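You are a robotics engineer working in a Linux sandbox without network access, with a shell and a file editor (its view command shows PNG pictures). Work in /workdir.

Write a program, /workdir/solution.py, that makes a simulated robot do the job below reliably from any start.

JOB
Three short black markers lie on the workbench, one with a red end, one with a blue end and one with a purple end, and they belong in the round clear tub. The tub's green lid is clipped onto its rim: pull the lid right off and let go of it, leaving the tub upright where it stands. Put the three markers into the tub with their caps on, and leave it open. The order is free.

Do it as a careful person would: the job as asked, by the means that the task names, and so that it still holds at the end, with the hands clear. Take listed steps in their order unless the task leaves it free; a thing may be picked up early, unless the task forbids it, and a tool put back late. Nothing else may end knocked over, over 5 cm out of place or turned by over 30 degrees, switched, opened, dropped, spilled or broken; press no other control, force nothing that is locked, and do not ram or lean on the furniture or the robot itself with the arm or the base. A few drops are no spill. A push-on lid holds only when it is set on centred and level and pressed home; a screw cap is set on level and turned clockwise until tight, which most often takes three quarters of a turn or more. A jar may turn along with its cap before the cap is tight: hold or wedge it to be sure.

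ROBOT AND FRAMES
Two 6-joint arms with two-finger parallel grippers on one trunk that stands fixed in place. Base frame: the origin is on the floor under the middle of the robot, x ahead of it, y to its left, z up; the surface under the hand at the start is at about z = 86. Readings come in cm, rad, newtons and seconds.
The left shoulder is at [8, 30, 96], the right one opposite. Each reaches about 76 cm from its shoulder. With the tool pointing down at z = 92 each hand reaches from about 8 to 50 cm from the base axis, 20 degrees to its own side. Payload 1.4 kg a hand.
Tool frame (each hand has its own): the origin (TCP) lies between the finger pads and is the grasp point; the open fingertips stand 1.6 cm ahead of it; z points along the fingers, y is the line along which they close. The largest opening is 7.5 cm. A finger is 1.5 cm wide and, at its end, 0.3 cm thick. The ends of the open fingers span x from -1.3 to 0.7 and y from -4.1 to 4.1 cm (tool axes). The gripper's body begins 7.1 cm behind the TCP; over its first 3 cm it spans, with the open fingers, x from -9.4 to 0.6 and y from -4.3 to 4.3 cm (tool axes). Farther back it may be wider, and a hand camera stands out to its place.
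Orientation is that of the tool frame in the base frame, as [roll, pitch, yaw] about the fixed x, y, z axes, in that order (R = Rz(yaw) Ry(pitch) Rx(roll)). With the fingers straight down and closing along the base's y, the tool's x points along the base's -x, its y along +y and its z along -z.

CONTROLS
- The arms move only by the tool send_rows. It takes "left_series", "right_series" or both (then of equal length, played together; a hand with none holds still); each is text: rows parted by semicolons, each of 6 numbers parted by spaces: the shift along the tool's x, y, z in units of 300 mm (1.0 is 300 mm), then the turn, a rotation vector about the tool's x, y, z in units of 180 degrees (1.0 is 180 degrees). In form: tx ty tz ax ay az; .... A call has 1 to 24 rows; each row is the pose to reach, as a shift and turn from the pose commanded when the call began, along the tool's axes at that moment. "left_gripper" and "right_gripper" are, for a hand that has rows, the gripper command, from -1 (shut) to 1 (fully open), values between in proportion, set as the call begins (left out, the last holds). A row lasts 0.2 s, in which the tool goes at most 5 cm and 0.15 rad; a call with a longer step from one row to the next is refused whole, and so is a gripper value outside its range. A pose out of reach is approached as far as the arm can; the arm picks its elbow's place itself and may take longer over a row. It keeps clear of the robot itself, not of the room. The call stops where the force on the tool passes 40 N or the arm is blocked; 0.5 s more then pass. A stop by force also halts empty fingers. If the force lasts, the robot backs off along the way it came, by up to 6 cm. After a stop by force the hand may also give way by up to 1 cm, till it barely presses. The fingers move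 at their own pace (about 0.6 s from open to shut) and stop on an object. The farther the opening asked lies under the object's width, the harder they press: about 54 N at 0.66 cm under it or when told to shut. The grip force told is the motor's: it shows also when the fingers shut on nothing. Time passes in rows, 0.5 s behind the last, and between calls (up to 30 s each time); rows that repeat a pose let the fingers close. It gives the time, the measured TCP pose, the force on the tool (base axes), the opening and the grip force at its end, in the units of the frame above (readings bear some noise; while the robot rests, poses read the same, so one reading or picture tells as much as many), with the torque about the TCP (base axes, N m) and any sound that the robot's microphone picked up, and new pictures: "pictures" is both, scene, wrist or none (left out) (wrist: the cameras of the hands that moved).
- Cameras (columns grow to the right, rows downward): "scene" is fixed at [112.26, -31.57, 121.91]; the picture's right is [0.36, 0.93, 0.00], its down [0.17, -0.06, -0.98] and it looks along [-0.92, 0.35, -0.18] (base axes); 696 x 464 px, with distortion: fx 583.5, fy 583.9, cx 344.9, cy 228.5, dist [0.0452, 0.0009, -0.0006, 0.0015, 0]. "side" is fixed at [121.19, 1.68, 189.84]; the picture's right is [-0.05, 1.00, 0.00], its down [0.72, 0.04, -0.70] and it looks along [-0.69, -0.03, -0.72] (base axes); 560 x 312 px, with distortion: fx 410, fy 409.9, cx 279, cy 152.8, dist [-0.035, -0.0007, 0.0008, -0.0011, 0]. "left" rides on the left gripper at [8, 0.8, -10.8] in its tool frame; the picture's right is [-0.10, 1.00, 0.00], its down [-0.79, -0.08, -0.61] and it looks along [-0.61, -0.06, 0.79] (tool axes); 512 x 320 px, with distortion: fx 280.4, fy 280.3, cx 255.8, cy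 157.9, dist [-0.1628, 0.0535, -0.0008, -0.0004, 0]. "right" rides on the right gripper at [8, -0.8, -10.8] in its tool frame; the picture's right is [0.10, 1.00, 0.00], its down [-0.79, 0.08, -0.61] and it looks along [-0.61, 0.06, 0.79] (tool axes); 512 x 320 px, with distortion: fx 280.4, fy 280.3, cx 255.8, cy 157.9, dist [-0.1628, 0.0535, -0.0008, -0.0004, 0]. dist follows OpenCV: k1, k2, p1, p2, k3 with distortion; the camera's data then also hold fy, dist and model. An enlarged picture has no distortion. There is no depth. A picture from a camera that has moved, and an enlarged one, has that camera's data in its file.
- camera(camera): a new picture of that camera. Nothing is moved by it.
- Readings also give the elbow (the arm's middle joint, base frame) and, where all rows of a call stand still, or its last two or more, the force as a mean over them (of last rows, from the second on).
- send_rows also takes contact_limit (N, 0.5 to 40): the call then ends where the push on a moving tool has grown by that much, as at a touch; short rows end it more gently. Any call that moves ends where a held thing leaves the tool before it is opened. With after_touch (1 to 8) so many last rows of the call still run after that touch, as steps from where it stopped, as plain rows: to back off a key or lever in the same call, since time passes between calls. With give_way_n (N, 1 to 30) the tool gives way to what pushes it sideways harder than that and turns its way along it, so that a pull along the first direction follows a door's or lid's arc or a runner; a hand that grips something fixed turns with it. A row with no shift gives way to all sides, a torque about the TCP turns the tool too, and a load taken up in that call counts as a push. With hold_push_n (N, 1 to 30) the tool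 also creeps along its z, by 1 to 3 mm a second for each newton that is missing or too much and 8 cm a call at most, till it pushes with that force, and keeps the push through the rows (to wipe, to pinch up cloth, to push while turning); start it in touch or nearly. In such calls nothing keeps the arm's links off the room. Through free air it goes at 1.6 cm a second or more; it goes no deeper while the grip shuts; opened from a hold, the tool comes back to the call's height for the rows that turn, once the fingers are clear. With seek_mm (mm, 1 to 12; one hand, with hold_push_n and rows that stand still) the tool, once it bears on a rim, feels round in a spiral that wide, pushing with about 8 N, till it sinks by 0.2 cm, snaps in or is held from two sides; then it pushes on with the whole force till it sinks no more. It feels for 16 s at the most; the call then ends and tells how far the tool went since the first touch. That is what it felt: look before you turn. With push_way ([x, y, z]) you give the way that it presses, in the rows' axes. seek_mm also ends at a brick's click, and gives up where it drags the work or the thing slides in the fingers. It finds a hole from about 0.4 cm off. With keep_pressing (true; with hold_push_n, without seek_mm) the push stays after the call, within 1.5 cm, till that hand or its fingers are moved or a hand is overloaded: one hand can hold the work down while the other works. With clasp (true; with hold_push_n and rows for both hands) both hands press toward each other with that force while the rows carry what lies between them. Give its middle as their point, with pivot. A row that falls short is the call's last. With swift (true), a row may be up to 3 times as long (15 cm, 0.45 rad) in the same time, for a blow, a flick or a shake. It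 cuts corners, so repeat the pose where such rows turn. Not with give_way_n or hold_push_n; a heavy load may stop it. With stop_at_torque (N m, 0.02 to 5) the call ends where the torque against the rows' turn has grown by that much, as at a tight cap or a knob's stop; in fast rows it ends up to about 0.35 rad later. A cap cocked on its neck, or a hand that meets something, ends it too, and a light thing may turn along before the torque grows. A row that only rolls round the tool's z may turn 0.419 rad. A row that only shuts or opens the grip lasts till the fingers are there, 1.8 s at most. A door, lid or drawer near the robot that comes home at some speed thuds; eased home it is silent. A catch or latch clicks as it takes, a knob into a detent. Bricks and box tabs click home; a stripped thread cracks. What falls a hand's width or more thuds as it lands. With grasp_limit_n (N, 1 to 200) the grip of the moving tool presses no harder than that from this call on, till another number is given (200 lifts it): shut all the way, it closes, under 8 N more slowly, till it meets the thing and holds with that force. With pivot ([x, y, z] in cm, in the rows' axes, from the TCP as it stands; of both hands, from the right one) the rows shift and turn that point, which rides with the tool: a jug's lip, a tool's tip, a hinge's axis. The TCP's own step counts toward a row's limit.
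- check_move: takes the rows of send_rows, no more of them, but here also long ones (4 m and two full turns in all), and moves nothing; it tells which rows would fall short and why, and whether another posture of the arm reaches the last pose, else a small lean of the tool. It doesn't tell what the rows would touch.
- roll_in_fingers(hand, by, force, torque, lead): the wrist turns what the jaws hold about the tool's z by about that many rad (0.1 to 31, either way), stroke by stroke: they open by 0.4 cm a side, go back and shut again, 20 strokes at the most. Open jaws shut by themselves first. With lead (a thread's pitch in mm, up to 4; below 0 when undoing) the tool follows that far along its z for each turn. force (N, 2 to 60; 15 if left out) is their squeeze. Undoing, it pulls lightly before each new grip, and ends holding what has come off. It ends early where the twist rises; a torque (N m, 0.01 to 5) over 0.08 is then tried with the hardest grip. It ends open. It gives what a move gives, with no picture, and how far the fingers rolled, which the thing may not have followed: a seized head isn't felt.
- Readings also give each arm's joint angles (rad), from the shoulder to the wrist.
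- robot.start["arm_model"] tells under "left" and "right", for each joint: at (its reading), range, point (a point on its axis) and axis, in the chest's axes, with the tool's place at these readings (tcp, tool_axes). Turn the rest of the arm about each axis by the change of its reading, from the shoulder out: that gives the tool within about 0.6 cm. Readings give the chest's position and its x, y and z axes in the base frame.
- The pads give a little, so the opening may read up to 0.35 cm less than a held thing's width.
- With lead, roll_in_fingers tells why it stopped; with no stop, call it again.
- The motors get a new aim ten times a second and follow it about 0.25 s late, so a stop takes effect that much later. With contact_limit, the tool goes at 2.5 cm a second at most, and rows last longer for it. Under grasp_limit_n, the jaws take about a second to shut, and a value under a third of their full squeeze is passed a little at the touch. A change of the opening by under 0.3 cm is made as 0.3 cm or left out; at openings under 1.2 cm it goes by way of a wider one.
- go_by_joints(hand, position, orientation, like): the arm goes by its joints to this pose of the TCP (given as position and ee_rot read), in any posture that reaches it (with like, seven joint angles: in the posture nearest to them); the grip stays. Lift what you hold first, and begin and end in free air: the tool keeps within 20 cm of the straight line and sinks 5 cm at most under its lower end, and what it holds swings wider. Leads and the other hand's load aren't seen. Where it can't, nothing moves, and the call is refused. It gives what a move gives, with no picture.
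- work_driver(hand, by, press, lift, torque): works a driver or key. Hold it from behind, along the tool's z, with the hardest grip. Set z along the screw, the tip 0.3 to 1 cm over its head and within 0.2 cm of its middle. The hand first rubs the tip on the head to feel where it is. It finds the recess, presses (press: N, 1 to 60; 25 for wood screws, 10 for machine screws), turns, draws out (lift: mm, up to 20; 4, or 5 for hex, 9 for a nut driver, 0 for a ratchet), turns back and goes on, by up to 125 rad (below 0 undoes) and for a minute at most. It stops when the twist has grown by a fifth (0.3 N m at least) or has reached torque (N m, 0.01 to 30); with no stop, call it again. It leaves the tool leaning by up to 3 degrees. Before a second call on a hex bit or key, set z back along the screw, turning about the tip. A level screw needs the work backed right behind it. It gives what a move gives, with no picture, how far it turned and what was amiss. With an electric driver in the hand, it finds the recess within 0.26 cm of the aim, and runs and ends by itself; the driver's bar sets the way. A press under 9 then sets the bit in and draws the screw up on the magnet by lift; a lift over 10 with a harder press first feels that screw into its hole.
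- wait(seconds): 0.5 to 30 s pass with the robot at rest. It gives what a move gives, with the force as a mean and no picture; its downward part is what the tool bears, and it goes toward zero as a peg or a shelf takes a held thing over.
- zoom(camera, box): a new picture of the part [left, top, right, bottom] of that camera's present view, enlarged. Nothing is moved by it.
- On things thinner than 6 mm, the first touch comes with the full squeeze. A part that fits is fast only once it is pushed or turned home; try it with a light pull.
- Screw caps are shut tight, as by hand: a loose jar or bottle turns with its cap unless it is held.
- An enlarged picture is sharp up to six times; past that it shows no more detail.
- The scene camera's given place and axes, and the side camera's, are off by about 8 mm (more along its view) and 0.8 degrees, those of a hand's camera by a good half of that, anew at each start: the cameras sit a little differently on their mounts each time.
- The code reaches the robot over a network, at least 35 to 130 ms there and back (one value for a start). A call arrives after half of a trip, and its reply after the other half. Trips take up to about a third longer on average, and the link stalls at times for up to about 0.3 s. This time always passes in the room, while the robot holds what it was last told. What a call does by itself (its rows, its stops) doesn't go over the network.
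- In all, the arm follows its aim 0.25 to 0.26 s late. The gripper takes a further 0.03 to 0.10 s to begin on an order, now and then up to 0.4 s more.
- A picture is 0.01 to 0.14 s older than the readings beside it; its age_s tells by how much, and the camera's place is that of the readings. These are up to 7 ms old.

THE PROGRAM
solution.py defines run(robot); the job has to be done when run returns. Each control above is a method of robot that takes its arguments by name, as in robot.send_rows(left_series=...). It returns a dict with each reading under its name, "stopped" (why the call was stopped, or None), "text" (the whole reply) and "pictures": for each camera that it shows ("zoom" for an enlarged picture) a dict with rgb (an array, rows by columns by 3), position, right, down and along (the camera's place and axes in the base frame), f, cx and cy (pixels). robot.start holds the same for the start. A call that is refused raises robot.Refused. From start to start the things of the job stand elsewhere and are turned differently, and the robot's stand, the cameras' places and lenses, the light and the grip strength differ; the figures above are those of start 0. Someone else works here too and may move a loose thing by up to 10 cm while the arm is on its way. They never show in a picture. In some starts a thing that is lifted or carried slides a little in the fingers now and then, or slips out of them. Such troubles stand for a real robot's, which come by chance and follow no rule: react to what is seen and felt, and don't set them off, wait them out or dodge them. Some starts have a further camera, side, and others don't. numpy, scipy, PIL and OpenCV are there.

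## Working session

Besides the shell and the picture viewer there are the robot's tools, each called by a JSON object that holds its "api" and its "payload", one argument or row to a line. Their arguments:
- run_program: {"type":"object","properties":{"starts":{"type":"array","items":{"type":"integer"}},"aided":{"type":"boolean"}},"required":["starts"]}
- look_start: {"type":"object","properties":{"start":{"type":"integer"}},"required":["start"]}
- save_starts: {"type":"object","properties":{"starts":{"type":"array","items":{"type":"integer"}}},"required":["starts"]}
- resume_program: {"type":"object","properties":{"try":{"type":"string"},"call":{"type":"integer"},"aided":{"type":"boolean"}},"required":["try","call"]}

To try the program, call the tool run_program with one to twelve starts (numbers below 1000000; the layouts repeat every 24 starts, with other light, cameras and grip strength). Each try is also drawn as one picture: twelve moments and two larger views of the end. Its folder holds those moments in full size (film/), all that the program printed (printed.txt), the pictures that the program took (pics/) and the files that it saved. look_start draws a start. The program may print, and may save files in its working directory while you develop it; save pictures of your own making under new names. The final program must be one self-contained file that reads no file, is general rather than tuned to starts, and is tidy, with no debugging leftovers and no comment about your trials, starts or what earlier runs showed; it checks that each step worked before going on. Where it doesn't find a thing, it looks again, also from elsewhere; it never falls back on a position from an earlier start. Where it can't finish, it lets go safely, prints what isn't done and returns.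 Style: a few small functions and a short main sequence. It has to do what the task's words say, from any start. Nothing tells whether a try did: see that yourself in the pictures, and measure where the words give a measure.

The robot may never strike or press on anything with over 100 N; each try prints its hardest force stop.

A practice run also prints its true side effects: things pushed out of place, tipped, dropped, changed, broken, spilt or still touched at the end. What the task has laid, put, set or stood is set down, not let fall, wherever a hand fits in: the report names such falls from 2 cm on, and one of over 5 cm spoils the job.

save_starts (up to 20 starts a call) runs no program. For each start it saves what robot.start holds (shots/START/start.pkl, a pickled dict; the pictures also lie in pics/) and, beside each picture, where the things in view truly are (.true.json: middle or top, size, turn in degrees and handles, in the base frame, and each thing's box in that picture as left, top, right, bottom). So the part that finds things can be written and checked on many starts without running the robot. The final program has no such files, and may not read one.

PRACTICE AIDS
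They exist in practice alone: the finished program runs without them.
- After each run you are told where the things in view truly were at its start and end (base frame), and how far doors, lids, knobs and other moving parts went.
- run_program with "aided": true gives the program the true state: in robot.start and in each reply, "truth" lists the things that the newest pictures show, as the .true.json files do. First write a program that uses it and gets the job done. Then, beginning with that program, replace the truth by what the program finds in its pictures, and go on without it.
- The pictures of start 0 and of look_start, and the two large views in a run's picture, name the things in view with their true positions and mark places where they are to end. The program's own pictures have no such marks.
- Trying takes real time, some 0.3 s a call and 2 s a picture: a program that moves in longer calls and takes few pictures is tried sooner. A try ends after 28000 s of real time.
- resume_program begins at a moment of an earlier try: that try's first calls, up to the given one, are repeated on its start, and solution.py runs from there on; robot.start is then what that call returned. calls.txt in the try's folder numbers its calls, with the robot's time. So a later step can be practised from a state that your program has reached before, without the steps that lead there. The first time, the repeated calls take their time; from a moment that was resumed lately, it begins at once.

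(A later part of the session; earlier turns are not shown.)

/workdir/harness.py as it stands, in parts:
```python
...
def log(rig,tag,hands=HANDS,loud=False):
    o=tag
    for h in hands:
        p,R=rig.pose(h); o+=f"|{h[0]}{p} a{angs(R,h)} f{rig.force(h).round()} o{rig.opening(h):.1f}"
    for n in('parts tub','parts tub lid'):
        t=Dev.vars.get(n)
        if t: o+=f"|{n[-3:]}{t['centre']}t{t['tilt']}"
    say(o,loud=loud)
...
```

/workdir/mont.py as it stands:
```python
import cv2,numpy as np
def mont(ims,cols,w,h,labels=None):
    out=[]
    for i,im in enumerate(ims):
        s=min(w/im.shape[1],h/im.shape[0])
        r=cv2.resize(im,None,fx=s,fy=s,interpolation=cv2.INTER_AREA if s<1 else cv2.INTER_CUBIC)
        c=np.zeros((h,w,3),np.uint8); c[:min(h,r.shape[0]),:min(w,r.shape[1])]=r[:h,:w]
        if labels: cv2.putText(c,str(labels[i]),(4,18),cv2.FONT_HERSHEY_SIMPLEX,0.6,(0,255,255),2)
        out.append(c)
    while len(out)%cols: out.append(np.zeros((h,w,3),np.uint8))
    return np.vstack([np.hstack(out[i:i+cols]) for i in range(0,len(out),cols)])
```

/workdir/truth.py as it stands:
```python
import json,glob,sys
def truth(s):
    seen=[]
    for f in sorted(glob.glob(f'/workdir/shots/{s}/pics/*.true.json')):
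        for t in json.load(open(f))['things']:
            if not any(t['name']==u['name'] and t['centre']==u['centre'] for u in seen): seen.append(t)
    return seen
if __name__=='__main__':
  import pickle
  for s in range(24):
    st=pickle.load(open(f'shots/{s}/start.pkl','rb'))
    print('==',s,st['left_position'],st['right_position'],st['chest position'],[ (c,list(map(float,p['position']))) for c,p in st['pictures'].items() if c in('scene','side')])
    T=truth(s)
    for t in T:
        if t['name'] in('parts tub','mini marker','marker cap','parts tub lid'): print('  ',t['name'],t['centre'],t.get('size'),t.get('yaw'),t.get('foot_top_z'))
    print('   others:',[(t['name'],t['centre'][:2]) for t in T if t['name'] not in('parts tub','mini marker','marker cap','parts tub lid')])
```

```bash
cd /workdir; cat > lg.sh <<'E'
#!/bin/bash
# lg.sh run_start [from [to]]
grep -v -e SNAP -e heardkey /workdir/runs/$1/log.txt | sed 's/array//g;s/np.float64//g;s/((/(/g' | awk -F: -v a=${2:-0} -v b=${3:-9999} '$1>=a && $1<=b' | cut -c1-${W:-170}
E
chmod +x lg.sh; ./lg.sh 018_start2 14 58; echo; ./lg.sh 018_start3 44; echo; ./lg.sh 018_start22 20 52; echo; ./lg.sh 018_start20
```

```text
14: see ([45.7 -25.5 97.2]) ([0 1]))
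16: see ([45.3 -25.4 97.1]) ([-0 2]))
18: R in|r[42.8 -30.9 94.7] a[64 31 -1] f[3 -4 1] o7.5|tub[44.9 -25.4 91.5]t0|lid[44.9 -25.4 96.7]t0
20: see ([46.2 -27.2 95 ]) ([1 -4]))
22: see ([45.9 -25.8 95.9]) ([-1 -1]))
26: miss [0.1 0.1 -0.1]
28: miss [-0.2 -0 -0.5]
28: L in|tub[44.9 -25.6 91.5]t0|lid[44.9 -25.6 96.7]t0
32: P13|l[48 -19.5 95.1] a[-99 1 -2] f[6 10 3] o0.0|r[42.8 -30.5 94.8] a[64 30 -0] f[-3 -14 -1] o7.5|tub[45.2 -25.7 91.5]t1|lid[45.2 -25.8 96.7]t1
32: gaps [0.37 0.34]
36: heard: pop
36: spread 13 pop True 2.8|tub[45.3 -25.6 91.7]t2|lid[45.2 -25.7 96.9]t3
37: heard: snap
39: eased|tub[45.0 -25.7 91.5]t0|lid[44.9 -25.6 96.7]t0
41: back|tub[45.0 -24.8 91.5]t0|lid[44.9 -24.7 96.7]t0
45: see ([46.2 -25.3 95.9]) ([-1 -1]))
51: miss [-0.1 -0 0.2]
51: L in|tub[44.9 -25.7 91.5]t0|lid[44.8 -25.6 96.7]t0
54: pinch|l[48.1 -19.3 96.1] a[-99 1 -1] f[-2 4 2] o1.0|tub[44.8 -25.8 91.5]t0|lid[44.8 -25.8 96.7]t0
56: lift|l[48.1 -19.5 99.9] a[-99 1 -1] f[0 0 -2] o1.0|tub[44.7 -26.0 95.1]t1|lid[44.7 -26.0 100.3]t1
57: see ([43.7 -27.2 100.3]) ([-1 5]))

44: miss [0 -0 -0.1]
44: L in|tub[59.1 -9.7 91.5]t0|lid[59.1 -9.7 96.8]t0
47: pinch|l[60.2 -4.3 97.2] a[-81 -1 2] f[-6 2 1] o1.0|tub[59.2 -9.8 91.5]t0|lid[59.2 -9.8 96.8]t1
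49: lift|l[60.4 -4.1 101 ] a[-81 -1 1] f[5 -2 -1] o1.0|tub[59.2 -9.9 91.5]t0|lid[59.1 -9.9 100.6]t1
50: see ([57.9 -11.7 101.3]) ([0 3]))
53: over|l[50 36.9 95.3] a[-60 22 0] f[4 4 -1] o1.0|tub[59.2 -9.9 91.5]t0|lid[52.0 31.5 93.9]t18
56: see ([51.6 30.7 90.4]) ([12 -21]))
56: z7|l[50.1 36.9 93.3] a[-60 22 -0] f[4 6 -1] o1.0|tub[59.2 -9.9 91.5]t0|lid[52.2 31.5 92.0]t19
58: see ([51.4 30.8 89.9]) ([12 -20]))
58: z6|l[49.9 37 92.7] a[-60 22 0] f[-0 -0 1] o1.0|tub[59.2 -9.9 91.5]t0|lid[52.0 31.5 91.4]t19
60: see ([51.6 30.5 89.1]) ([10 -20]))
60: z5|l[50 36.8 91.8] a[-60 22 -0] f[-1 -0 2] o1.0|tub[59.2 -9.9 91.5]t0|lid[52.1 31.4 90.5]t19
63: see ([51.7 30.5 87.9]) ([10 -19]))
63: z4|l[50.2 36.9 90.5] a[-60 22 0] f[2 4 -1] o1.0|tub[59.2 -9.9 91.5]t0|lid[52.2 31.5 89.2]t18
66: see ([52.3 30.1 86.7]) ([11 -20]))
66: z3|l[49.9 36.8 89.6] a[-60 22 0] f[-2 -3 1] o1.0|tub[59.2 -9.9 91.5]t0|lid[52.0 31.4 88.4]t18
69: open|l[49.9 36.9 89.6] a[-60 22 0] f[-1 -1 1] o2.5|tub[59.2 -9.9 91.5]t0|lid[52.0 31.5 88.0]t15
70: out|l[48.5 38.4 91.1] a[-63 22 0] f[-3 -10 2] o2.5|tub[59.2 -9.9 91.5]t0|lid[51.9 31.6 86.5]t0
72: STOP stopped in row 3 (left hand): the arm was blocked; the commanded pose 

20: see ([54 -27.1 98 ]) ([-1 2]))
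21: miss [-0.1 0.1 -0 ]
22: miss [-0.1 -0.1 -0.1]
22: L in|tub[54.6 -26.9 91.5]t0|lid[54.6 -26.9 96.7]t0
26: P13|l[54 -20.8 96.7] a[-78 -3 -1] f[-5 15 3] o0.0|r[52.5 -31.4 94.2] a[63 30 -2] f[0 -13 0] o7.5|tub[54.8 -27.1 91.6]t2|lid[54.8 -27.3 96.8]t2
26: gaps [0.57 0.62]
27: heard: pop
27: spread 13 pop True 1.3|tub[54.8 -27.1 91.6]t2|lid[54.8 -27.3 97.0]t4
32: eased|tub[54.5 -27.2 91.5]t0|lid[54.5 -27.2 96.8]t0
34: back|tub[54.0 -26.2 91.5]t0|lid[54.0 -26.2 96.8]t0
38: see ([53.5 -26.5 98.2]) ([-1 2]))
42: miss [-0.2 -0 -0.1]
42: L in|tub[54.2 -27.0 91.5]t0|lid[54.2 -27.0 96.8]t0
45: pinch|l[53.5 -20.4 98 ] a[-78 -3 -2] f[3 -1 0] o1.0|tub[54.2 -27.3 91.5]t0|lid[54.1 -27.3 96.9]t1
46: lift|l[53.7 -20.5 101.7] a[-78 -2 -1] f[0 0 -2] o1.0|tub[54.2 -27.4 91.5]t0|lid[54.3 -27.5 100.4]t1
47: see ([52.1 -26.4 101.8]) ([-5 4]))
48: STOP stopped in row 6 (left hand): the held thing left the tool; the comman
51: over|l[44.9 37.1 95.2] a[-60 23 1] f[-1 -2 -3] o0.0|tub[54.2 -27.4 91.5]t0|lid[52.1 -10.5 86.5]t180

10: see ([61.4 -13.6 94.8]) ([-0 0]))
10: H [-75 70 (-90.0)]|tub[61.4 -14.6 91.5]t0|lid[61.4 -14.6 96.7]t0
12: see ([61.3 -14.6 96.9]) ([2 -0]))
14: see ([61.2 -14.4 97 ]) ([1 -1]))
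16: R in|r[59.1 -19.8 94.7] a[71 28 2] f[-7 0 -1] o7.5|tub[61.4 -14.6 91.5]t0|lid[61.4 -14.6 96.7]t0
18: see None
```

```bash
cd /workdir && ls && wc -l src/*.py x4.py harness.py dv.py
```

```text
dev.py
dv.py
e1.py
e2.py
e3.py
e4.py
e5.py
e6.py
e7.py
e8.py
exp.py
harness.py
ident.py
kin.py
lg.sh
lib.py
mk.py
mk.sh
mont.py
pics
runs
shots
show.py
solution.py
src
start0
t1.py
t2.py
t3.py
t4.py
t5.py
t6.py
t7.py
t8.py
t9.py
truth.py
v
vis.py
x1.py
x2.py
x3.py
x4.py
  210 src/a_core.py
  101 src/b_view.py
  103 src/c_lid.py
   93 src/f_open.py
   43 x4.py
   46 harness.py
   20 dv.py
  616 total
```

```bash
cd /workdir && cat src/a_core.py src/b_view.py
```

```text
"""Pull the lid off the tub, lay it aside and put the three markers in.

Lengths are in cm, forces in N; headings and pitches are in degrees.
"""
import cv2
import numpy as np
from scipy.optimize import least_squares
from scipy.spatial.transform import Rotation

HANDS = ("left", "right")
UP = np.array([0.0, 0.0, 1.0])
STILL = np.zeros(3)
TABLE = 86.0
TUB_RIM, TUB_FOOT, TUB_HEIGHT = 5.4, 5.0, 10.9
LID_RADIUS, LID_HEIGHT = 5.85, 1.1
LID_LEVEL = TABLE + TUB_HEIGHT - 0.25
MARKER_LENGTH, MARKER_RADIUS = 8.25, 0.85
FULL_OPENING = 7.5
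FINGERTIP = np.array([0.1, 0.0, 1.55])
JOINTS = [0, 1, 3, 4, 5, 6]
JOINT_MARGIN = np.array([0.1, 0.1, 0.7, 0.12, 0.22, 0.1])
JOINT_STIFFNESS = np.array([8000.0] * 3 + [1000.0] * 3)  # N cm / rad
JOINT_PLAY = np.array([3.5, 11, 7, 6, 5, 5]) / 1000  # rad by which friction holds a joint back


class Unfinished(Exception):
    """A step that could not be done."""


# ---------------------------------------------------------------- geometry

def unit(v):
    return v / np.linalg.norm(v, axis=-1, keepdims=True)


def turn(rotvec):
    return Rotation.from_rotvec(rotvec).as_matrix()


def turn_between(a, b):
    return Rotation.from_matrix(b @ a.T).as_rotvec()


def tilt_to(normal, most=1.0):
    """The rotation that leans the vertical toward this normal, by no more than most (rad)."""
    lean = np.cross(UP, unit(normal))
    return turn(lean * min(1, most / (np.linalg.norm(lean) + 1e-9)))


def ahead(heading):
    return np.array([np.cos(np.radians(heading)), np.sin(np.radians(heading)), 0.0])


def attitude(heading, pitch, roll=0):
    """Tool axes with the fingers along a heading, pitched down, then rolled."""
    return Rotation.from_euler("ZYZ", [heading, 90 + pitch, roll], degrees=True).as_matrix()


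def ring(radius, height, start=0.0, end=2 * np.pi, count=40):
    a = np.linspace(start, end, count)
    return np.c_[radius * np.cos(a), radius * np.sin(a), np.full(count, height)]


# ---------------------------------------------------------------- the robot

class Arm:
    """Kinematics of one arm."""

    def __init__(self, model, chest):
        self.rest, self.limits, self.axes, self.points = (
            np.array(model[key], float)[JOINTS] for key in ("at", "range", "axis", "point"))
        self.points += chest
        self.tcp = np.array(model["tcp"]) + chest
        self.tool = np.array(model["tool_axes"]).T

    def forward(self, angles):
        """The tool's position, axes and Jacobian at these joint angles."""
        rot, shift, joints = np.eye(3), np.zeros(3), []
        for axis, point, angle in zip(self.axes, self.points, angles - self.rest):
            joints.append((rot @ axis, rot @ point + shift))
            step = cv2.Rodrigues(axis * angle)[0]
            shift = shift + rot @ (point - step @ point)
            rot = rot @ step
        position = rot @ self.tcp + shift
        axes, points = map(np.array, zip(*joints))
        return position, rot @ self.tool, np.c_[np.cross(axes, position - points), axes].T

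    def solve(self, position, rot):
        """Joint angles for a pose, or None where it is out of reach."""
        angles, weight = self.rest.copy(), np.array([1, 1, 1, 20, 20, 20.0])
        for _ in range(40):
            p, r, jac = self.forward(angles)
            miss = weight * np.r_[position - p, turn_between(r, rot)]
            if np.linalg.norm(miss) < 0.05:
                return angles
            jac = weight[:, None] * jac
            step = np.linalg.solve(jac.T @ jac + np.eye(6), jac.T @ miss)
            angles = np.clip(angles + step * min(1, 0.4 / np.abs(step).max()), *self.limits.T)
        return None

    def reaches(self, *poses):
        """Whether all these poses keep clear of the joints' ends and of a stretched elbow."""
        for pose in poses:
            angles = self.solve(*pose)
            if angles is None or (np.abs(angles[:, None] - self.limits).min(1) < JOINT_MARGIN).any():
                return False
        return True


class Rig:
    """The robot, commanded in the base frame."""

    def __init__(self, robot):
        self.robot, self.now = robot, dict(robot.start)
        chest = np.array(self.now["chest position"])
        self.arms = {h: Arm(self.now["arm_model"][h], chest) for h in HANDS}
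        self.fixed_cameras = [c for c in self.now["pictures"] if c not in HANDS]
        self.aim = {h: self.pose(h)[1] for h in HANDS}
        self.mount = {h: np.zeros(3) for h in HANDS}
        self.lead = {h: np.zeros(6) for h in HANDS}
        self.sounds = ""

    def call(self, name, **arguments):
        before = {h: self.angles(h) for h in HANDS}
        reply = getattr(self.robot, name)(**arguments)
        self.now.update(reply)
        self.sounds += str(reply.get("heard") or "")
        for hand in HANDS:
            self.lead[hand] = self.lead_for(hand, self.angles(hand) - before[hand], 0.003)
            if reply.get("stopped"):
                self.aim[hand], self.lead[hand] = self.pose(hand)[1], np.zeros(6)
        return reply

    def angles(self, hand):
        return np.array(self.now[hand + "_joint angles"])[JOINTS]

    def jacobian(self, hand):
        return self.arms[hand].forward(self.angles(hand))[2]

    def lead_for(self, hand, change, least):
        """How far the command is ahead of each joint, once they have turned that way."""
        return np.where(np.abs(change) > least, np.sign(change) * JOINT_PLAY, self.lead[hand])

    def pose(self, hand):
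        rot = Rotation.from_euler("xyz", self.now[hand + "_ee_rot"]).as_matrix()
        return np.array(self.now[hand + "_position"]), rot

    def force(self, hand):
        return np.array(self.now[hand + "_wrist_force"])

    def opening(self, hand):
        return self.now[hand + "_opening"]

    def miss(self, hand, goal):
        """The shift and turn from where the hand is to a goal pose."""
        position, rot = self.pose(hand)
        return np.r_[goal[0] - position, turn_between(rot, goal[1])]

    def give(self, hand, force):
        """The shift and turn of the command that make the fingertips push so."""
        jac = self.jacobian(hand)
        wrench = np.r_[force, np.cross(self.pose(hand)[1] @ FINGERTIP, force)]
        return jac @ (jac.T @ wrench / JOINT_STIFFNESS)

    def take_up_play(self, hand, step):
        """What to add to a step so that the joints which reverse start at once."""
        jac = self.jacobian(hand)
        lead = self.lead_for(hand, np.linalg.lstsq(jac, step, rcond=1e-4)[0], 0.001)
        extra, self.lead[hand] = jac @ (lead - self.lead[hand]), lead
        return extra

    def move(self, steps, pace=3.0, hold=1, opening=None, free=True, **options):
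        """Shift and turn the hands, {hand: step}; True if nothing stopped them."""
        count = max(np.linalg.norm(s[:3]) / pace + np.linalg.norm(s[3:]) / min(0.11, pace / 15)
                    for s in steps.values())
        count = int(np.clip(np.ceil(count), 1, 24 - hold))
        for hand, step in steps.items():
            extra = self.take_up_play(hand, step) if free else 0
            rows = [extra + step * min(1, (i + 1) / count) for i in range(count + hold)]
            axes = self.aim[hand]
            options[hand + "_series"] = "; ".join(
                " ".join(f"{v:.5f}" for v in np.r_[row[:3] @ axes / 30, row[3:] @ axes / np.pi])
                for row in rows)
            if opening is not None:
                options[hand + "_gripper"] = 2 * opening / FULL_OPENING - 1
            self.aim[hand] = turn(rows[-1][3:]) @ axes
        return not self.call("send_rows", **options).get("stopped")

    def shift(self, hand, shift, **options):
        return self.move({hand: np.r_[shift, STILL]}, **options)

    def grip(self, hand, opening, hold=2, **options):
        return self.shift(hand, STILL, hold=hold, opening=opening, **options)

    def reach(self, hand, goal, within=0.5, tries=4, **options):
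        """Go straight to a pose, and make up for what the soft joints fall short."""
        for _ in range(tries):
            if not self.move({hand: self.miss(hand, goal)}, **options):
                return False
            if np.linalg.norm(self.miss(hand, goal) * [1, 1, 1, 5, 5, 5]) < within:
                break
        return True

    def look(self, camera):
        view = View(self.call("camera", camera=camera)["pictures"][camera])
        if camera in HANDS:
            view.ride_on(self.pose(camera), self.mount[camera], self.opening(camera))
        return view


# ---------------------------------------------------------------- pictures

FINGER_HULL = np.array([[0.6, 0, 1.6], [-1.3, 0, 1.0], [-8, 0, -6], [0.6, 0, -6],
                        [0.6, 0.35, 1.6], [0.6, 2.9, -4.5], [0.6, 3.2, -6], [-8, 3.2, -6]])
FINGER_END = np.array([[0.6, 0.75, -1.2], [0.6, 0.53, 0.2], [0.6, 0.3, 1.55], [0.6, 0, 1.55],
                       [-0.3, 0, 1.55], [-0.65, 0, 1.33], [-1.2, 0, 0.68]])
PALM = np.array([[x, y, -5.2] for x in (0.8, -9) for y in (-7, 0, 7)] +
                [[3.5, y, -8.0] for y in (-7, 0, 7)])


def finger(points, side, opening):
    return (points + [0, opening / 2, 0]) * [1, side, 1]


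class View:
    """A picture with its camera; clear marks what the own hand does not hide."""

    def __init__(self, picture):
        self.rgb = picture["rgb"].astype(np.float32)
        self.eye = np.array(picture["position"], float)
        self.axes = np.array([picture[key] for key in ("right", "down", "along")], float)
        self.f = picture["f"]
        self.matrix = np.array([[self.f, 0, picture["cx"]],
                                [0, picture.get("fy", self.f), picture["cy"]], [0, 0, 1.0]])
        self.dist = np.array(picture.get("dist", np.zeros(5)), float)
        self.clear = np.zeros(self.rgb.shape[:2], np.float32)
        self.clear[3:-3, 3:-3] = 1

    def ride_on(self, pose, mount, opening):
        position, rot = pose
        self.eye = self.eye + rot @ mount
        for hull in (finger(FINGER_HULL, -1, opening), finger(FINGER_HULL, 1, opening), PALM):
            outline = cv2.convexHull(self.project(position + hull @ rot.T).astype(np.int32))
            cv2.fillConvexPoly(self.clear, outline, 0)
            cv2.polylines(self.clear, [outline], True, 0, 5)

    def project(self, points):
        local = (np.reshape(points, (-1, 3)) - self.eye) @ self.axes.T
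        depth = np.maximum(local[:, 2], 0.5 * np.hypot(local[:, 0], local[:, 1]) + 1e-3)
        flat = local[:, :2] / depth[:, None]
        r2 = (flat ** 2).sum(1, keepdims=True)
        bent = flat * (1 + self.dist[0] * r2 + self.dist[1] * r2 ** 2)
        pixels = bent * np.diag(self.matrix)[:2] + self.matrix[:2, 2]
        return pixels.reshape(np.shape(points)[:-1] + (2,))

    def rays(self, pixels):
        flat = cv2.undistortPointsIter(np.reshape(pixels, (-1, 1, 2)).astype(float), self.matrix,
                                       self.dist, None, None, (3, 30, 1e-7))[:, 0]
        return unit(np.c_[flat, np.ones(len(flat))] @ self.axes)

    def on_level(self, pixels, height):
        rays = self.rays(pixels)
        return self.eye + rays * (height - self.eye[2]) / rays[:, 2:]


def sample(image, pixels):
    places = np.reshape(pixels, (-1, pixels.shape[-2], 2)).astype(np.float32)
    return cv2.remap(image, places, None, cv2.INTER_LINEAR).reshape(pixels.shape[:-1] + image.shape[2:])


def across(view, *curves):
    """The points of these curves, and the picture's unit normals to them."""
    normals = [unit(np.gradient(view.project(c), axis=0)) @ [[0, -1], [1, 0]] for c in curves]
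    return np.vstack(curves), np.vstack(normals)


def climb(score, start, spread, count=300, rounds=9):
    """The parameters near start that score best, by rounds of ever closer trials."""
    rng, best, cover = np.random.default_rng(0), np.array(start, float), np.diag(np.square(spread))
    for _ in range(rounds):
        trials = np.vstack([best, rng.multivariate_normal(best, cover, count)])
        elite = trials[np.argsort(-score(trials))[:count // 12]]
        best, cover = elite[0], 0.15 * cover + np.cov(elite.T)
    return best


def densify(line, count):
    """Points along a picture's polyline, with the normals to their left."""
    length = np.r_[0, np.cumsum(np.linalg.norm(np.diff(line, axis=0), axis=1))]
    at = np.linspace(0, length[-1], count)
    points = np.c_[np.interp(at, length, line[:, 0]), np.interp(at, length, line[:, 1])]
    return points, unit(np.gradient(points, axis=0)) @ [[0, -1], [1, 0]]


def mount_error(view, pose):
    """How far the hand camera sits off its given place, from the open fingertips."""
    position, rot = pose
    light = cv2.GaussianBlur(np.log(view.rgb[..., 0] + 15), (0, 0), 0.8)
    shifts = np.mgrid[-24:24.1:0.5, -24:24.1:0.5].reshape(2, -1).T
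    tips, seen = [], []
    for side in (-1, 1):
        end = position + finger(FINGER_END, side, FULL_OPENING) @ rot.T
        points, normals = densify(view.project(end), 50)
        places, out = points + shifts[:, None], -side * normals
        edge = np.tanh(2 * (sample(light, places + out) - sample(light, places - out)))
        tips.append(end[2])
        seen.append(view.project(end[2]) + shifts[edge.mean(1).argmax()])
    fit = least_squares(lambda m: (view.project(np.array(tips) - rot @ m) - seen).ravel(), STILL)
    return fit.x if np.linalg.norm(fit.x) < 1.6 and fit.cost < 4 else None
```

```bash
cd /workdir && cat src/c_lid.py src/f_open.py x4.py harness.py dv.py mk.py lg.sh show.py
```

```text
# ---------------------------------------------------------------- seeing the lid

def greenness(view):
    r, g, b = cv2.GaussianBlur(view.rgb, (0, 0), 0.7).transpose(2, 0, 1)
    return np.where((b > 0.5 * g) & (b < 1.1 * g), (g - r) / (g + r + 30), np.float32(0))


def green_blobs(view):
    """The outlines of the green patches, the largest first."""
    mask = (cv2.resize(greenness(view), None, fx=3, fy=3) > 0.15).astype(np.uint8)
    blobs = cv2.findContours(mask, cv2.RETR_EXTERNAL, cv2.CHAIN_APPROX_NONE)[0]
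    blobs = sorted((c for c in blobs if cv2.contourArea(c) > 1000), key=cv2.contourArea)
    return [(c[:, 0] - 1.0) / 3 for c in blobs[::-1]]


def lid_outline(centre, normal, eye):
    rot = tilt_to(normal)
    x, y, z = (eye - centre) @ rot
    middle, half = np.arctan2(y, x), np.arccos(min(0.999, LID_RADIUS / np.hypot(x, y)))
    end = middle - half + (2 * np.pi if z > LID_HEIGHT / 2 else 0)
    return centre + np.vstack([
        ring(LID_RADIUS, -LID_HEIGHT / 2, middle - half, middle + half),
        ring(LID_RADIUS - 0.03, LID_HEIGHT / 2 - 0.03, middle + half, end)]) @ rot.T


def signed_distance(points, polygon):
    edge, to = np.roll(polygon, -1, 0) - polygon, points[:, None] - polygon
    along = np.clip((to * edge).sum(2) / ((edge ** 2).sum(1) + 1e-9), 0, 1)
    distance = np.linalg.norm(to - along[..., None] * edge, axis=2).min(1)
    crossed = (((to[..., 1] > 0) != (to[..., 1] > edge[:, 1]))
               & (to[..., 0] < to[..., 1] * edge[:, 0] / (edge[:, 1] + 1e-12)))
    return np.where(crossed.sum(1) % 2, -distance, distance)


def fit_lid(view, pixels, guess):
    """The lid's centre and normal from its outline, and the share of it that fits."""
    rays = view.rays(pixels)
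    facing = Rotation.align_vectors([UP], [rays.mean(0)])[0].as_matrix()

    def flat(directions):
        local = unit(directions) @ facing.T
        return view.f * local[:, :2] / np.maximum(local[:, 2:], 0.05)

    def misfit(x):
        outline = lid_outline(x[:3], np.r_[x[3:], 1], view.eye)
        return np.r_[signed_distance(flat(rays), flat(outline - view.eye)),
                     0.1 * (x[:3] - guess), 6 * x[3:]]

    fits = []
    for rise in (0, -1, 1):
        x = np.r_[guess + rise * UP, 0, 0]
        for scale in (30, 4, 1):
            fit = least_squares(misfit, x, loss="cauchy", f_scale=scale,
                                x_scale=[1, 1, 1, 0.1, 0.1], max_nfev=20)
            x = fit.x
        fits.append(fit)
    best = min(fits, key=lambda fit: fit.cost)
    return best.x[:3], unit(np.r_[best.x[3:], 1]), np.mean(np.abs(best.fun[:-5]) < 1.3)


def refine_lid(view, centre, normal):
    """Lay the lid's edges on the picture's; colour alone fades where the lid is seen aslant."""
    rot = tilt_to(normal)
    x, y, z = (view.eye - centre) @ rot
    middle, half = np.arctan2(y, x), np.arccos(min(0.999, LID_RADIUS / np.hypot(x, y)))
    hem = ring(LID_RADIUS, -LID_HEIGHT / 2, middle - half, middle + half, 50)
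    near = ring(LID_RADIUS, LID_HEIGHT / 2, middle + half, middle - half, 50)
    far = ring(LID_RADIUS, LID_HEIGHT / 2, middle + half, middle - half + 2 * np.pi, 50)
    curves = [hem[2:-2], np.linspace(hem[-1], near[0], 30)[3:-3],
              (far if z > 2 * LID_HEIGHT else near)[2:-2], np.linspace(near[-1], hem[0], 30)[3:-3]]
    points, inward = across(view, *(centre + c @ rot.T for c in curves))
    shown = sample(view.clear, view.project(points)) > 0.9
    spokes, inward = points[shown] - centre, inward[shown]
    tones, green = np.sqrt(cv2.GaussianBlur(view.rgb, (0, 0), 0.6) + 5), greenness(view)

    def score(trials):
        tilts = np.c_[trials[:, 3:], np.zeros(len(trials))]
        pixels = view.project(trials[:, None, :3] + spokes + np.cross(tilts[:, None], spokes))
        step = np.linalg.norm(sample(tones, pixels + inward) - sample(tones, pixels - inward), axis=-1)
        inside, outside = (np.clip(sample(green, pixels + k * inward), 0, 0.25) for k in (2.5, -2.5))
        return (np.tanh(step / 3) * (0.3 + np.tanh(inside / 0.04)) + 2 * (inside - outside)).mean(1)

    best = climb(score, np.r_[centre, 0, 0], [0.4, 0.4, 0.15, 0.02, 0.02], rounds=12)
    return best[:3], turn(np.r_[best[3:], 0]) @ normal


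def see_lid(view, guess=None):
    """The centre and normal of the lid in this view, or None."""
    for outline in green_blobs(view)[:2]:
        pixels = outline[::max(1, len(outline) // 130)]
        pixels = pixels[sample(view.clear, pixels) > 0.9]
        if len(pixels) < 40:
            continue
        rays = view.rays(pixels)
        span = np.arccos((rays @ rays.T).min())
        by_size = view.eye + unit(rays.mean(0)) * LID_RADIUS / np.sin(span / 2)
        for start in ([] if guess is None else [guess]) + [by_size]:
            centre, normal, share = fit_lid(view, pixels, start)
            if share > 0.5 and normal[2] > 0.9 and TABLE - 4 < centre[2] < LID_LEVEL + 12:
                return refine_lid(view, centre, normal)
    return None


# ---------------------------------------------------------------- getting ready

def home(hand, pitch=75):
    return np.array([33.0, 32.0 if hand == "left" else -34.0, 104.0]), attitude(0, pitch)


def get_ready(rig):
    """Lift the open hands and find out how their cameras sit."""
    rig.move({h: np.r_[10 * UP - 5 * ahead(0), STILL] for h in HANDS}, opening=FULL_OPENING)
    for hand in HANDS:
        found = []
        for pitch in (70, 80, 60, 90, 75):
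            rig.reach(hand, home(hand, pitch), tries=1)
            error = mount_error(rig.look(hand), rig.pose(hand))
            if error is None:
                continue
            alike = [error] + [e for e in found if np.linalg.norm(e - error) < 0.25]
            found.append(error)
            if len(alike) > 1:
                break
        rig.mount[hand] = np.mean(alike, 0) if found else STILL


# ---------------------------------------------------------------- taking the lid off

def find_lid(rig):
    for camera in rig.fixed_cameras:
        view = rig.look(camera)
        lid = see_lid(view)
        if lid:
            ray = unit(lid[0] - view.eye)
            slide = (LID_LEVEL - lid[0][2]) * ray[2] / (ray[2] ** 2 + 0.1)
            return np.r_[(lid[0] + slide * ray)[:2], LID_LEVEL], UP
    raise Unfinished("the lid was not found")


def beside_lid(lid, rot, tips):
    """The pose that has the fingertips at this offset from the lid, in the lid's axes."""
    rot = tilt_to(lid[1], 0.05) @ rot
    return lid[0] + tilt_to(lid[1], 0.2) @ tips - rot @ FINGERTIP, rot


def cradle_pose(lid, headings, gap=0.0, rise=0.0):
    """The open right fingers against the tub's wall, on either side of it."""
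    heading = headings["right"]
    return beside_lid(lid, attitude(heading, 29), (rise - 3.3) * UP - (4.6 + gap) * ahead(heading))


def edge_pose(lid, headings, gap=0.0, rise=0.0, aside=0.0):
    """The level left fingers, one above the other, at the tub's wall beside the lid's edge."""
    heading = headings["left"]
    return beside_lid(lid, attitude(heading, 0, -90), rise * UP + aside * ahead(heading - 90)
                      - (TUB_RIM + gap) * ahead(headings["push"]))


def choose_headings(rig, lid):
    """Headings at which the two hands face each other as nearly as the arms allow."""
    lid = lid[0] + UP, UP
    right = next((h for h in range(85, 40, -3) if rig.arms["right"].reaches(
        *(cradle_pose(lid, {"right": h}, *at) for at in ((-1, -1), (5, 5))))), None)
    left = next((h for h in range(-105, -50, 3) if rig.arms["left"].reaches(
        *(edge_pose(lid, {"left": h, "push": h - 10}, *at) for at in ((-1, 4), (4, -2, 4))))), None)
    if right is None or left is None:
        raise Unfinished("the tub is out of reach")
    return {"left": left, "right": right, "push": left - np.clip((left - right + 180) / 2, 0, 15)}


def close_in(rig, hand, lid, headings, stations):
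    """Come up to the lid through these stations; where this hand's camera has it at the last."""
    pose_at = edge_pose if hand == "left" else cradle_pose
    for station in stations:
        rig.reach(hand, pose_at(lid, headings, *station), within=0.7,
                  opening=4.5 if hand == "left" else FULL_OPENING)
        seen = see_lid(rig.look(hand), lid[0])
        if seen is None:
            return None
        lid = seen
    return lid


def squeeze(rig, goals, way, force):
    """Press the hands toward each other, along way, while they keep their poses."""
    for _ in range(14):
        more = np.clip(force - (rig.force("right") - rig.force("left")) @ way / 2, -4, 4)
        if abs(more) < 1.2:
            break
        miss = {h: rig.miss(h, goals[h]) for h in HANDS}
        apart = np.r_[way, STILL] * ((miss["left"] - miss["right"])[:3] @ way) / 2
        steps = {h: rig.give(h, side * more * way) + 0.6 * (miss[h] - side * apart)
                 for h, side in (("left", 1), ("right", -1))}
        rig.move(steps, pace=0.8, free=False)


def run(robot):
    rig=Rig(robot); get_ready(rig)
    lid=find_lid(rig); H=choose_headings(rig,lid); log(rig,f'H {list(H.values())}',())
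    lr=close_in(rig,'right',lid,H,((7,9),(3,6.5)))
    goals={'right':cradle_pose(lr,H,0)}
    ll=lid; way=ahead(H['push']); pop=False
    rig.reach('right',cradle_pose(lr,H,2))
    for P in(13,20,28):
        rig.reach('right',goals['right'],pace=0.8,within=0.25); log(rig,'R in',['right'])
        ll=close_in(rig,'left',ll,H,((6,6,4),(3,0,4))[0 if P==13 else 1:])
        goals['left']=edge_pose(ll,H,0,-1.5)
        rig.reach('left',edge_pose(ll,H,1.2,-1.5),pace=0.8,within=0.2,opening=0); say('miss',rig.miss('left',edge_pose(ll,H,1.2,-1.5))[:3])
        rig.reach('left',goals['left'],pace=0.5,within=0.25,tries=2); say('miss',rig.miss('left',goals['left'])[:3]); log(rig,'L in',())
        squeeze(rig,goals,way,P); rig.look('left'); log(rig,f'P{P}')
        say('gaps',[round(float(rig.miss(h,goals[h])[:3]@way*s),2) for h,s in(('left',-1),('right',1))])
        for o in(1.3,1.8,2.3,2.8,3.3,3.8,4.3):
            rig.grip('left',o)
            if 'pop' in rig.sounds: pop=True; break
        log(rig,f'spread {P} pop {pop} {o}',(),loud=True)
        rig.grip('left',0.5)
        squeeze(rig,goals,way,2); log(rig,'eased',())
        rig.reach('left',edge_pose(ll,H,3,-1.5,0),pace=1,tries=2); log(rig,'back',())
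        if pop: break
    if not pop: return
    rig.reach('right',cradle_pose(lr,H,0.5),pace=1)
    ll=close_in(rig,'left',ll,H,((3,0,4),))
    rig.reach('left',edge_pose(ll,H,1.5,0.1),pace=0.8,within=0.2,opening=3.2)
    rig.reach('left',edge_pose(ll,H,-0.6,0.1),pace=0.5,within=0.3,tries=3); say('miss',rig.miss('left',edge_pose(ll,H,-.6,.1))[:3]); log(rig,'L in',())
    rig.reach('right',cradle_pose(lr,H,4.0),pace=1,tries=1)
    rig.look('left')
    rig.grip('left',0,hold=6,grasp_limit_n=15); log(rig,'pinch',['left'])
    p,R=rig.pose('left'); rig.reach('left',(p+4*UP,R),pace=0.8,tries=2); log(rig,'lift',['left'],loud=True); see_lid(rig.look('left'))
    snap(rig,'lifted',H=H,goals=goals,ll=ll,lr=lr)
    m=[np.array(t['centre']) for t in robot.start['truth'] if t['name']=='mini marker']
    spot=np.array([min(x[0] for x in m)+1,max(x[1] for x in m)+18,TABLE])
    def lay(z,pitch,back=0):
        R=attitude(-60,pitch,-90); return spot-ahead(-60)*(5.4+back)+z*UP-R@FINGERTIP,R
    rig.reach('left',lay(15,5),pace=2.5,tries=1); rig.reach('left',lay(9,22),pace=1.5); log(rig,'over',['left'])
    for z in(7,6,5,4,3):
        rig.reach('left',lay(z,22),pace=0.5,within=0.3,tries=2); r=see_lid(rig.look('left')); log(rig,f'z{z}',['left'])
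    zoom_at(rig,spot+3*UP,22)
    rig.grip('left',2.5,hold=3); log(rig,'open',['left']); rig.reach('left',lay(3.5,22,4),pace=0.6,tries=1); log(rig,'out',['left']); zoom_at(rig,spot+3*UP,22)
    rig.shift('left',12*UP)
# ================= dev harness
import pickle,base64,time
np.set_printoptions(precision=1,suppress=True,linewidth=250)
class Dev: calls=0; truth=[]; snaps={}; quiet=False; lines=[]; vars={}
_call=Rig.call
def _dcall(self,name,**k):
    r=_call(self,name,**k); Dev.calls+=1
    for t in r.get('truth') or []:
        if t['name'] in('parts tub','parts tub lid'): Dev.vars[t['name']]=t
    if r.get('heard'): say('  heardkey',repr(r['heard']))
    if r.get('truth'): Dev.truth=r['truth']
    if r.get('stopped'): say('  STOP',r['stopped'][:70])
    for l in r['text'].split('\n'):
        if 'sound' in l or 'heard' in l: say('  ',l[:90])
    return r
Rig.call=_dcall
def say(*a,loud=False):
    s=f'{Dev.calls}: '+' '.join(str(x) for x in a)
    for _ in range(3): s=s.replace('. ',' ').replace('.]',']').replace('  ',' ').replace('[ ','[').replace(',','')
    open('log.txt','a').write(s+'\n')
    if loud: print(s)
def angs(R,h):
    z=R[:,2]; return np.array([np.degrees(np.arctan2(z[1],z[0])),-np.degrees(np.arcsin(z[2])),np.degrees(np.arcsin(R[2,0] if abs(R[2,1])>.7 else R[2,1]))]).round()
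def log(rig,tag,hands=HANDS,loud=False):
    o=tag
    for h in hands:
        p,R=rig.pose(h); o+=f"|{h[0]}{p} a{angs(R,h)} f{rig.force(h).round()} o{rig.opening(h):.1f}"
    for n in('parts tub','parts tub lid'):
        t=Dev.vars.get(n)
        if t: o+=f"|{n[-3:]}{t['centre']}t{t['tilt']}"
    say(o,loud=loud)
def snap(rig,tag,**v):
    Dev.snaps[Dev.calls]=dict(rig={k:x for k,x in rig.__dict__.items() if k not in('robot','now','arms')},arms={h:a.__dict__ for h,a in rig.arms.items()},v=v,calls=Dev.calls)
    pickle.dump(Dev.snaps,open('snaps.pkl','wb')); say('SNAP',tag)
def restore(robot):
    s=pickle.loads(base64.b64decode(SNAP)); rig=Rig.__new__(Rig); rig.__dict__.update(s['rig']); rig.robot=robot; rig.now=dict(robot.start); rig.arms={}
    for h,d in s['arms'].items(): rig.arms[h]=Arm.__new__(Arm); rig.arms[h].__dict__.update(d)
    Dev.calls=s['calls']; return rig,s['v']
_see=see_lid
def see_lid(view,guess=None):
    r=_see(view,guess); say('  see',None if r is None else (r[0],np.degrees(r[1][:2]).round()))
    return r
def zoom_at(rig,c,size=14,cam='scene'):
    if cam not in Dev.vars: Dev.vars[cam]=rig.look(cam)
    v=Dev.vars[cam]; u=v.project(c); w=v.f*size/np.linalg.norm(c-v.eye)/2; H,W=v.clear.shape
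    rig.call('zoom',camera=cam,box=[int(x) for x in(max(0,u[0]-1.5*w),max(0,u[1]-w),min(W,u[0]+1.5*w),min(H,u[1]+w))])
import glob,json,pickle,time
for f in sorted(glob.glob('/workdir/src/[a-y]_*.py')): exec(compile(open(f).read(),f,'exec'))
from mont import mont
from truth import truth
np.set_printoptions(precision=2,suppress=True,linewidth=200)
def start(s): return pickle.load(open(f'/workdir/shots/{s}/start.pkl','rb'))
def pose_of(st,h): return np.array(st[h+'_position']),Rotation.from_euler('xyz',st[h+'_ee_rot']).as_matrix()
def bgr(v,k=1): return cv2.resize(np.clip(v.rgb[:,:,::-1],0,255).astype(np.uint8),None,fx=k,fy=k,interpolation=cv2.INTER_CUBIC)
def dots(im,v,X,k=1,col=(0,0,255),r=1):
    for u in v.project(np.array(X).reshape(-1,3)): cv2.circle(im,(int((u[0]+.5)*k),int((u[1]+.5)*k)),r,col,-1)
def load(run,name):
    f=sorted(glob.glob(f'/workdir/runs/{run}*/pics/{name}*.png'))[0]
    P=json.load(open(f[:-3]+'json')); P['rgb']=cv2.imread(f)[:,:,::-1].copy(); return View(P)
def scatter(sets,xr,yr,title,W=230,H=190):
    im=np.full((H,W,3),255,np.uint8); px=lambda x,y:(int((np.clip(x,-xr,xr)/xr*.48+.5)*W),int((.5-np.clip(y,-yr,yr)/yr*.48)*H))
    for v in np.arange(-yr,yr+1,10): cv2.line(im,px(-xr,v),px(xr,v),(220,220,220) if v else (120,120,120))
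    cv2.line(im,px(0,-yr),px(0,yr),(120,120,120))
    for (X,Y),c in zip(sets,((255,0,0),(0,0,255),(0,150,0))):
        for x,y in zip(X,Y): cv2.circle(im,px(x,y),2,c,-1)
    cv2.putText(im,title,(3,12),0,.45,(0,0,0)); return im
"mk.py [exp.py [run call]]"
import sys,glob,pickle,base64
s=''.join(open(f).read() for f in sorted(glob.glob('/workdir/src/*.py')))
if len(sys.argv)>1:
    s+=open('/workdir/harness.py').read()
    if len(sys.argv)>2:
        sn=pickle.load(open(glob.glob(f'/workdir/runs/{sys.argv[2]}*/snaps.pkl')[0],'rb'))[int(sys.argv[3])]
        s+=f'SNAP={base64.b64encode(pickle.dumps(sn))!r}\n'
    s+=open(sys.argv[1]).read()
open('/workdir/solution.py','w').write(s.rstrip()+'\n')
#!/bin/bash
# lg.sh run_start [from [to]]
grep -v -e SNAP -e heardkey /workdir/runs/$1/log.txt | sed 's/array//g;s/np.float64//g;s/((/(/g' | awk -F: -v a=${2:-0} -v b=${3:-9999} '$1>=a && $1<=b' | cut -c1-${W:-170}
import sys,glob,cv2,os
from mont import mont
run=sorted(glob.glob('/workdir/runs/*'))[-1] if sys.argv[1]=='-' else glob.glob(f'/workdir/runs/{sys.argv[1]}*')[0]
pat=sys.argv[2]; cols=int(sys.argv[3]); last=int(sys.argv[4]) if len(sys.argv)>4 else 99
fs=sorted(f for p in pat.split(',') for f in glob.glob(f'{run}/pics/{p}.png') if not os.path.basename(f).startswith('000'))[-last:]
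w=min(600,1500//cols)
print(run)
if fs: cv2.imwrite('/workdir/v/a.png',mont([cv2.imread(f) for f in fs],cols,w,int(w*0.64),[os.path.basename(f)[:-4] for f in fs]))
```

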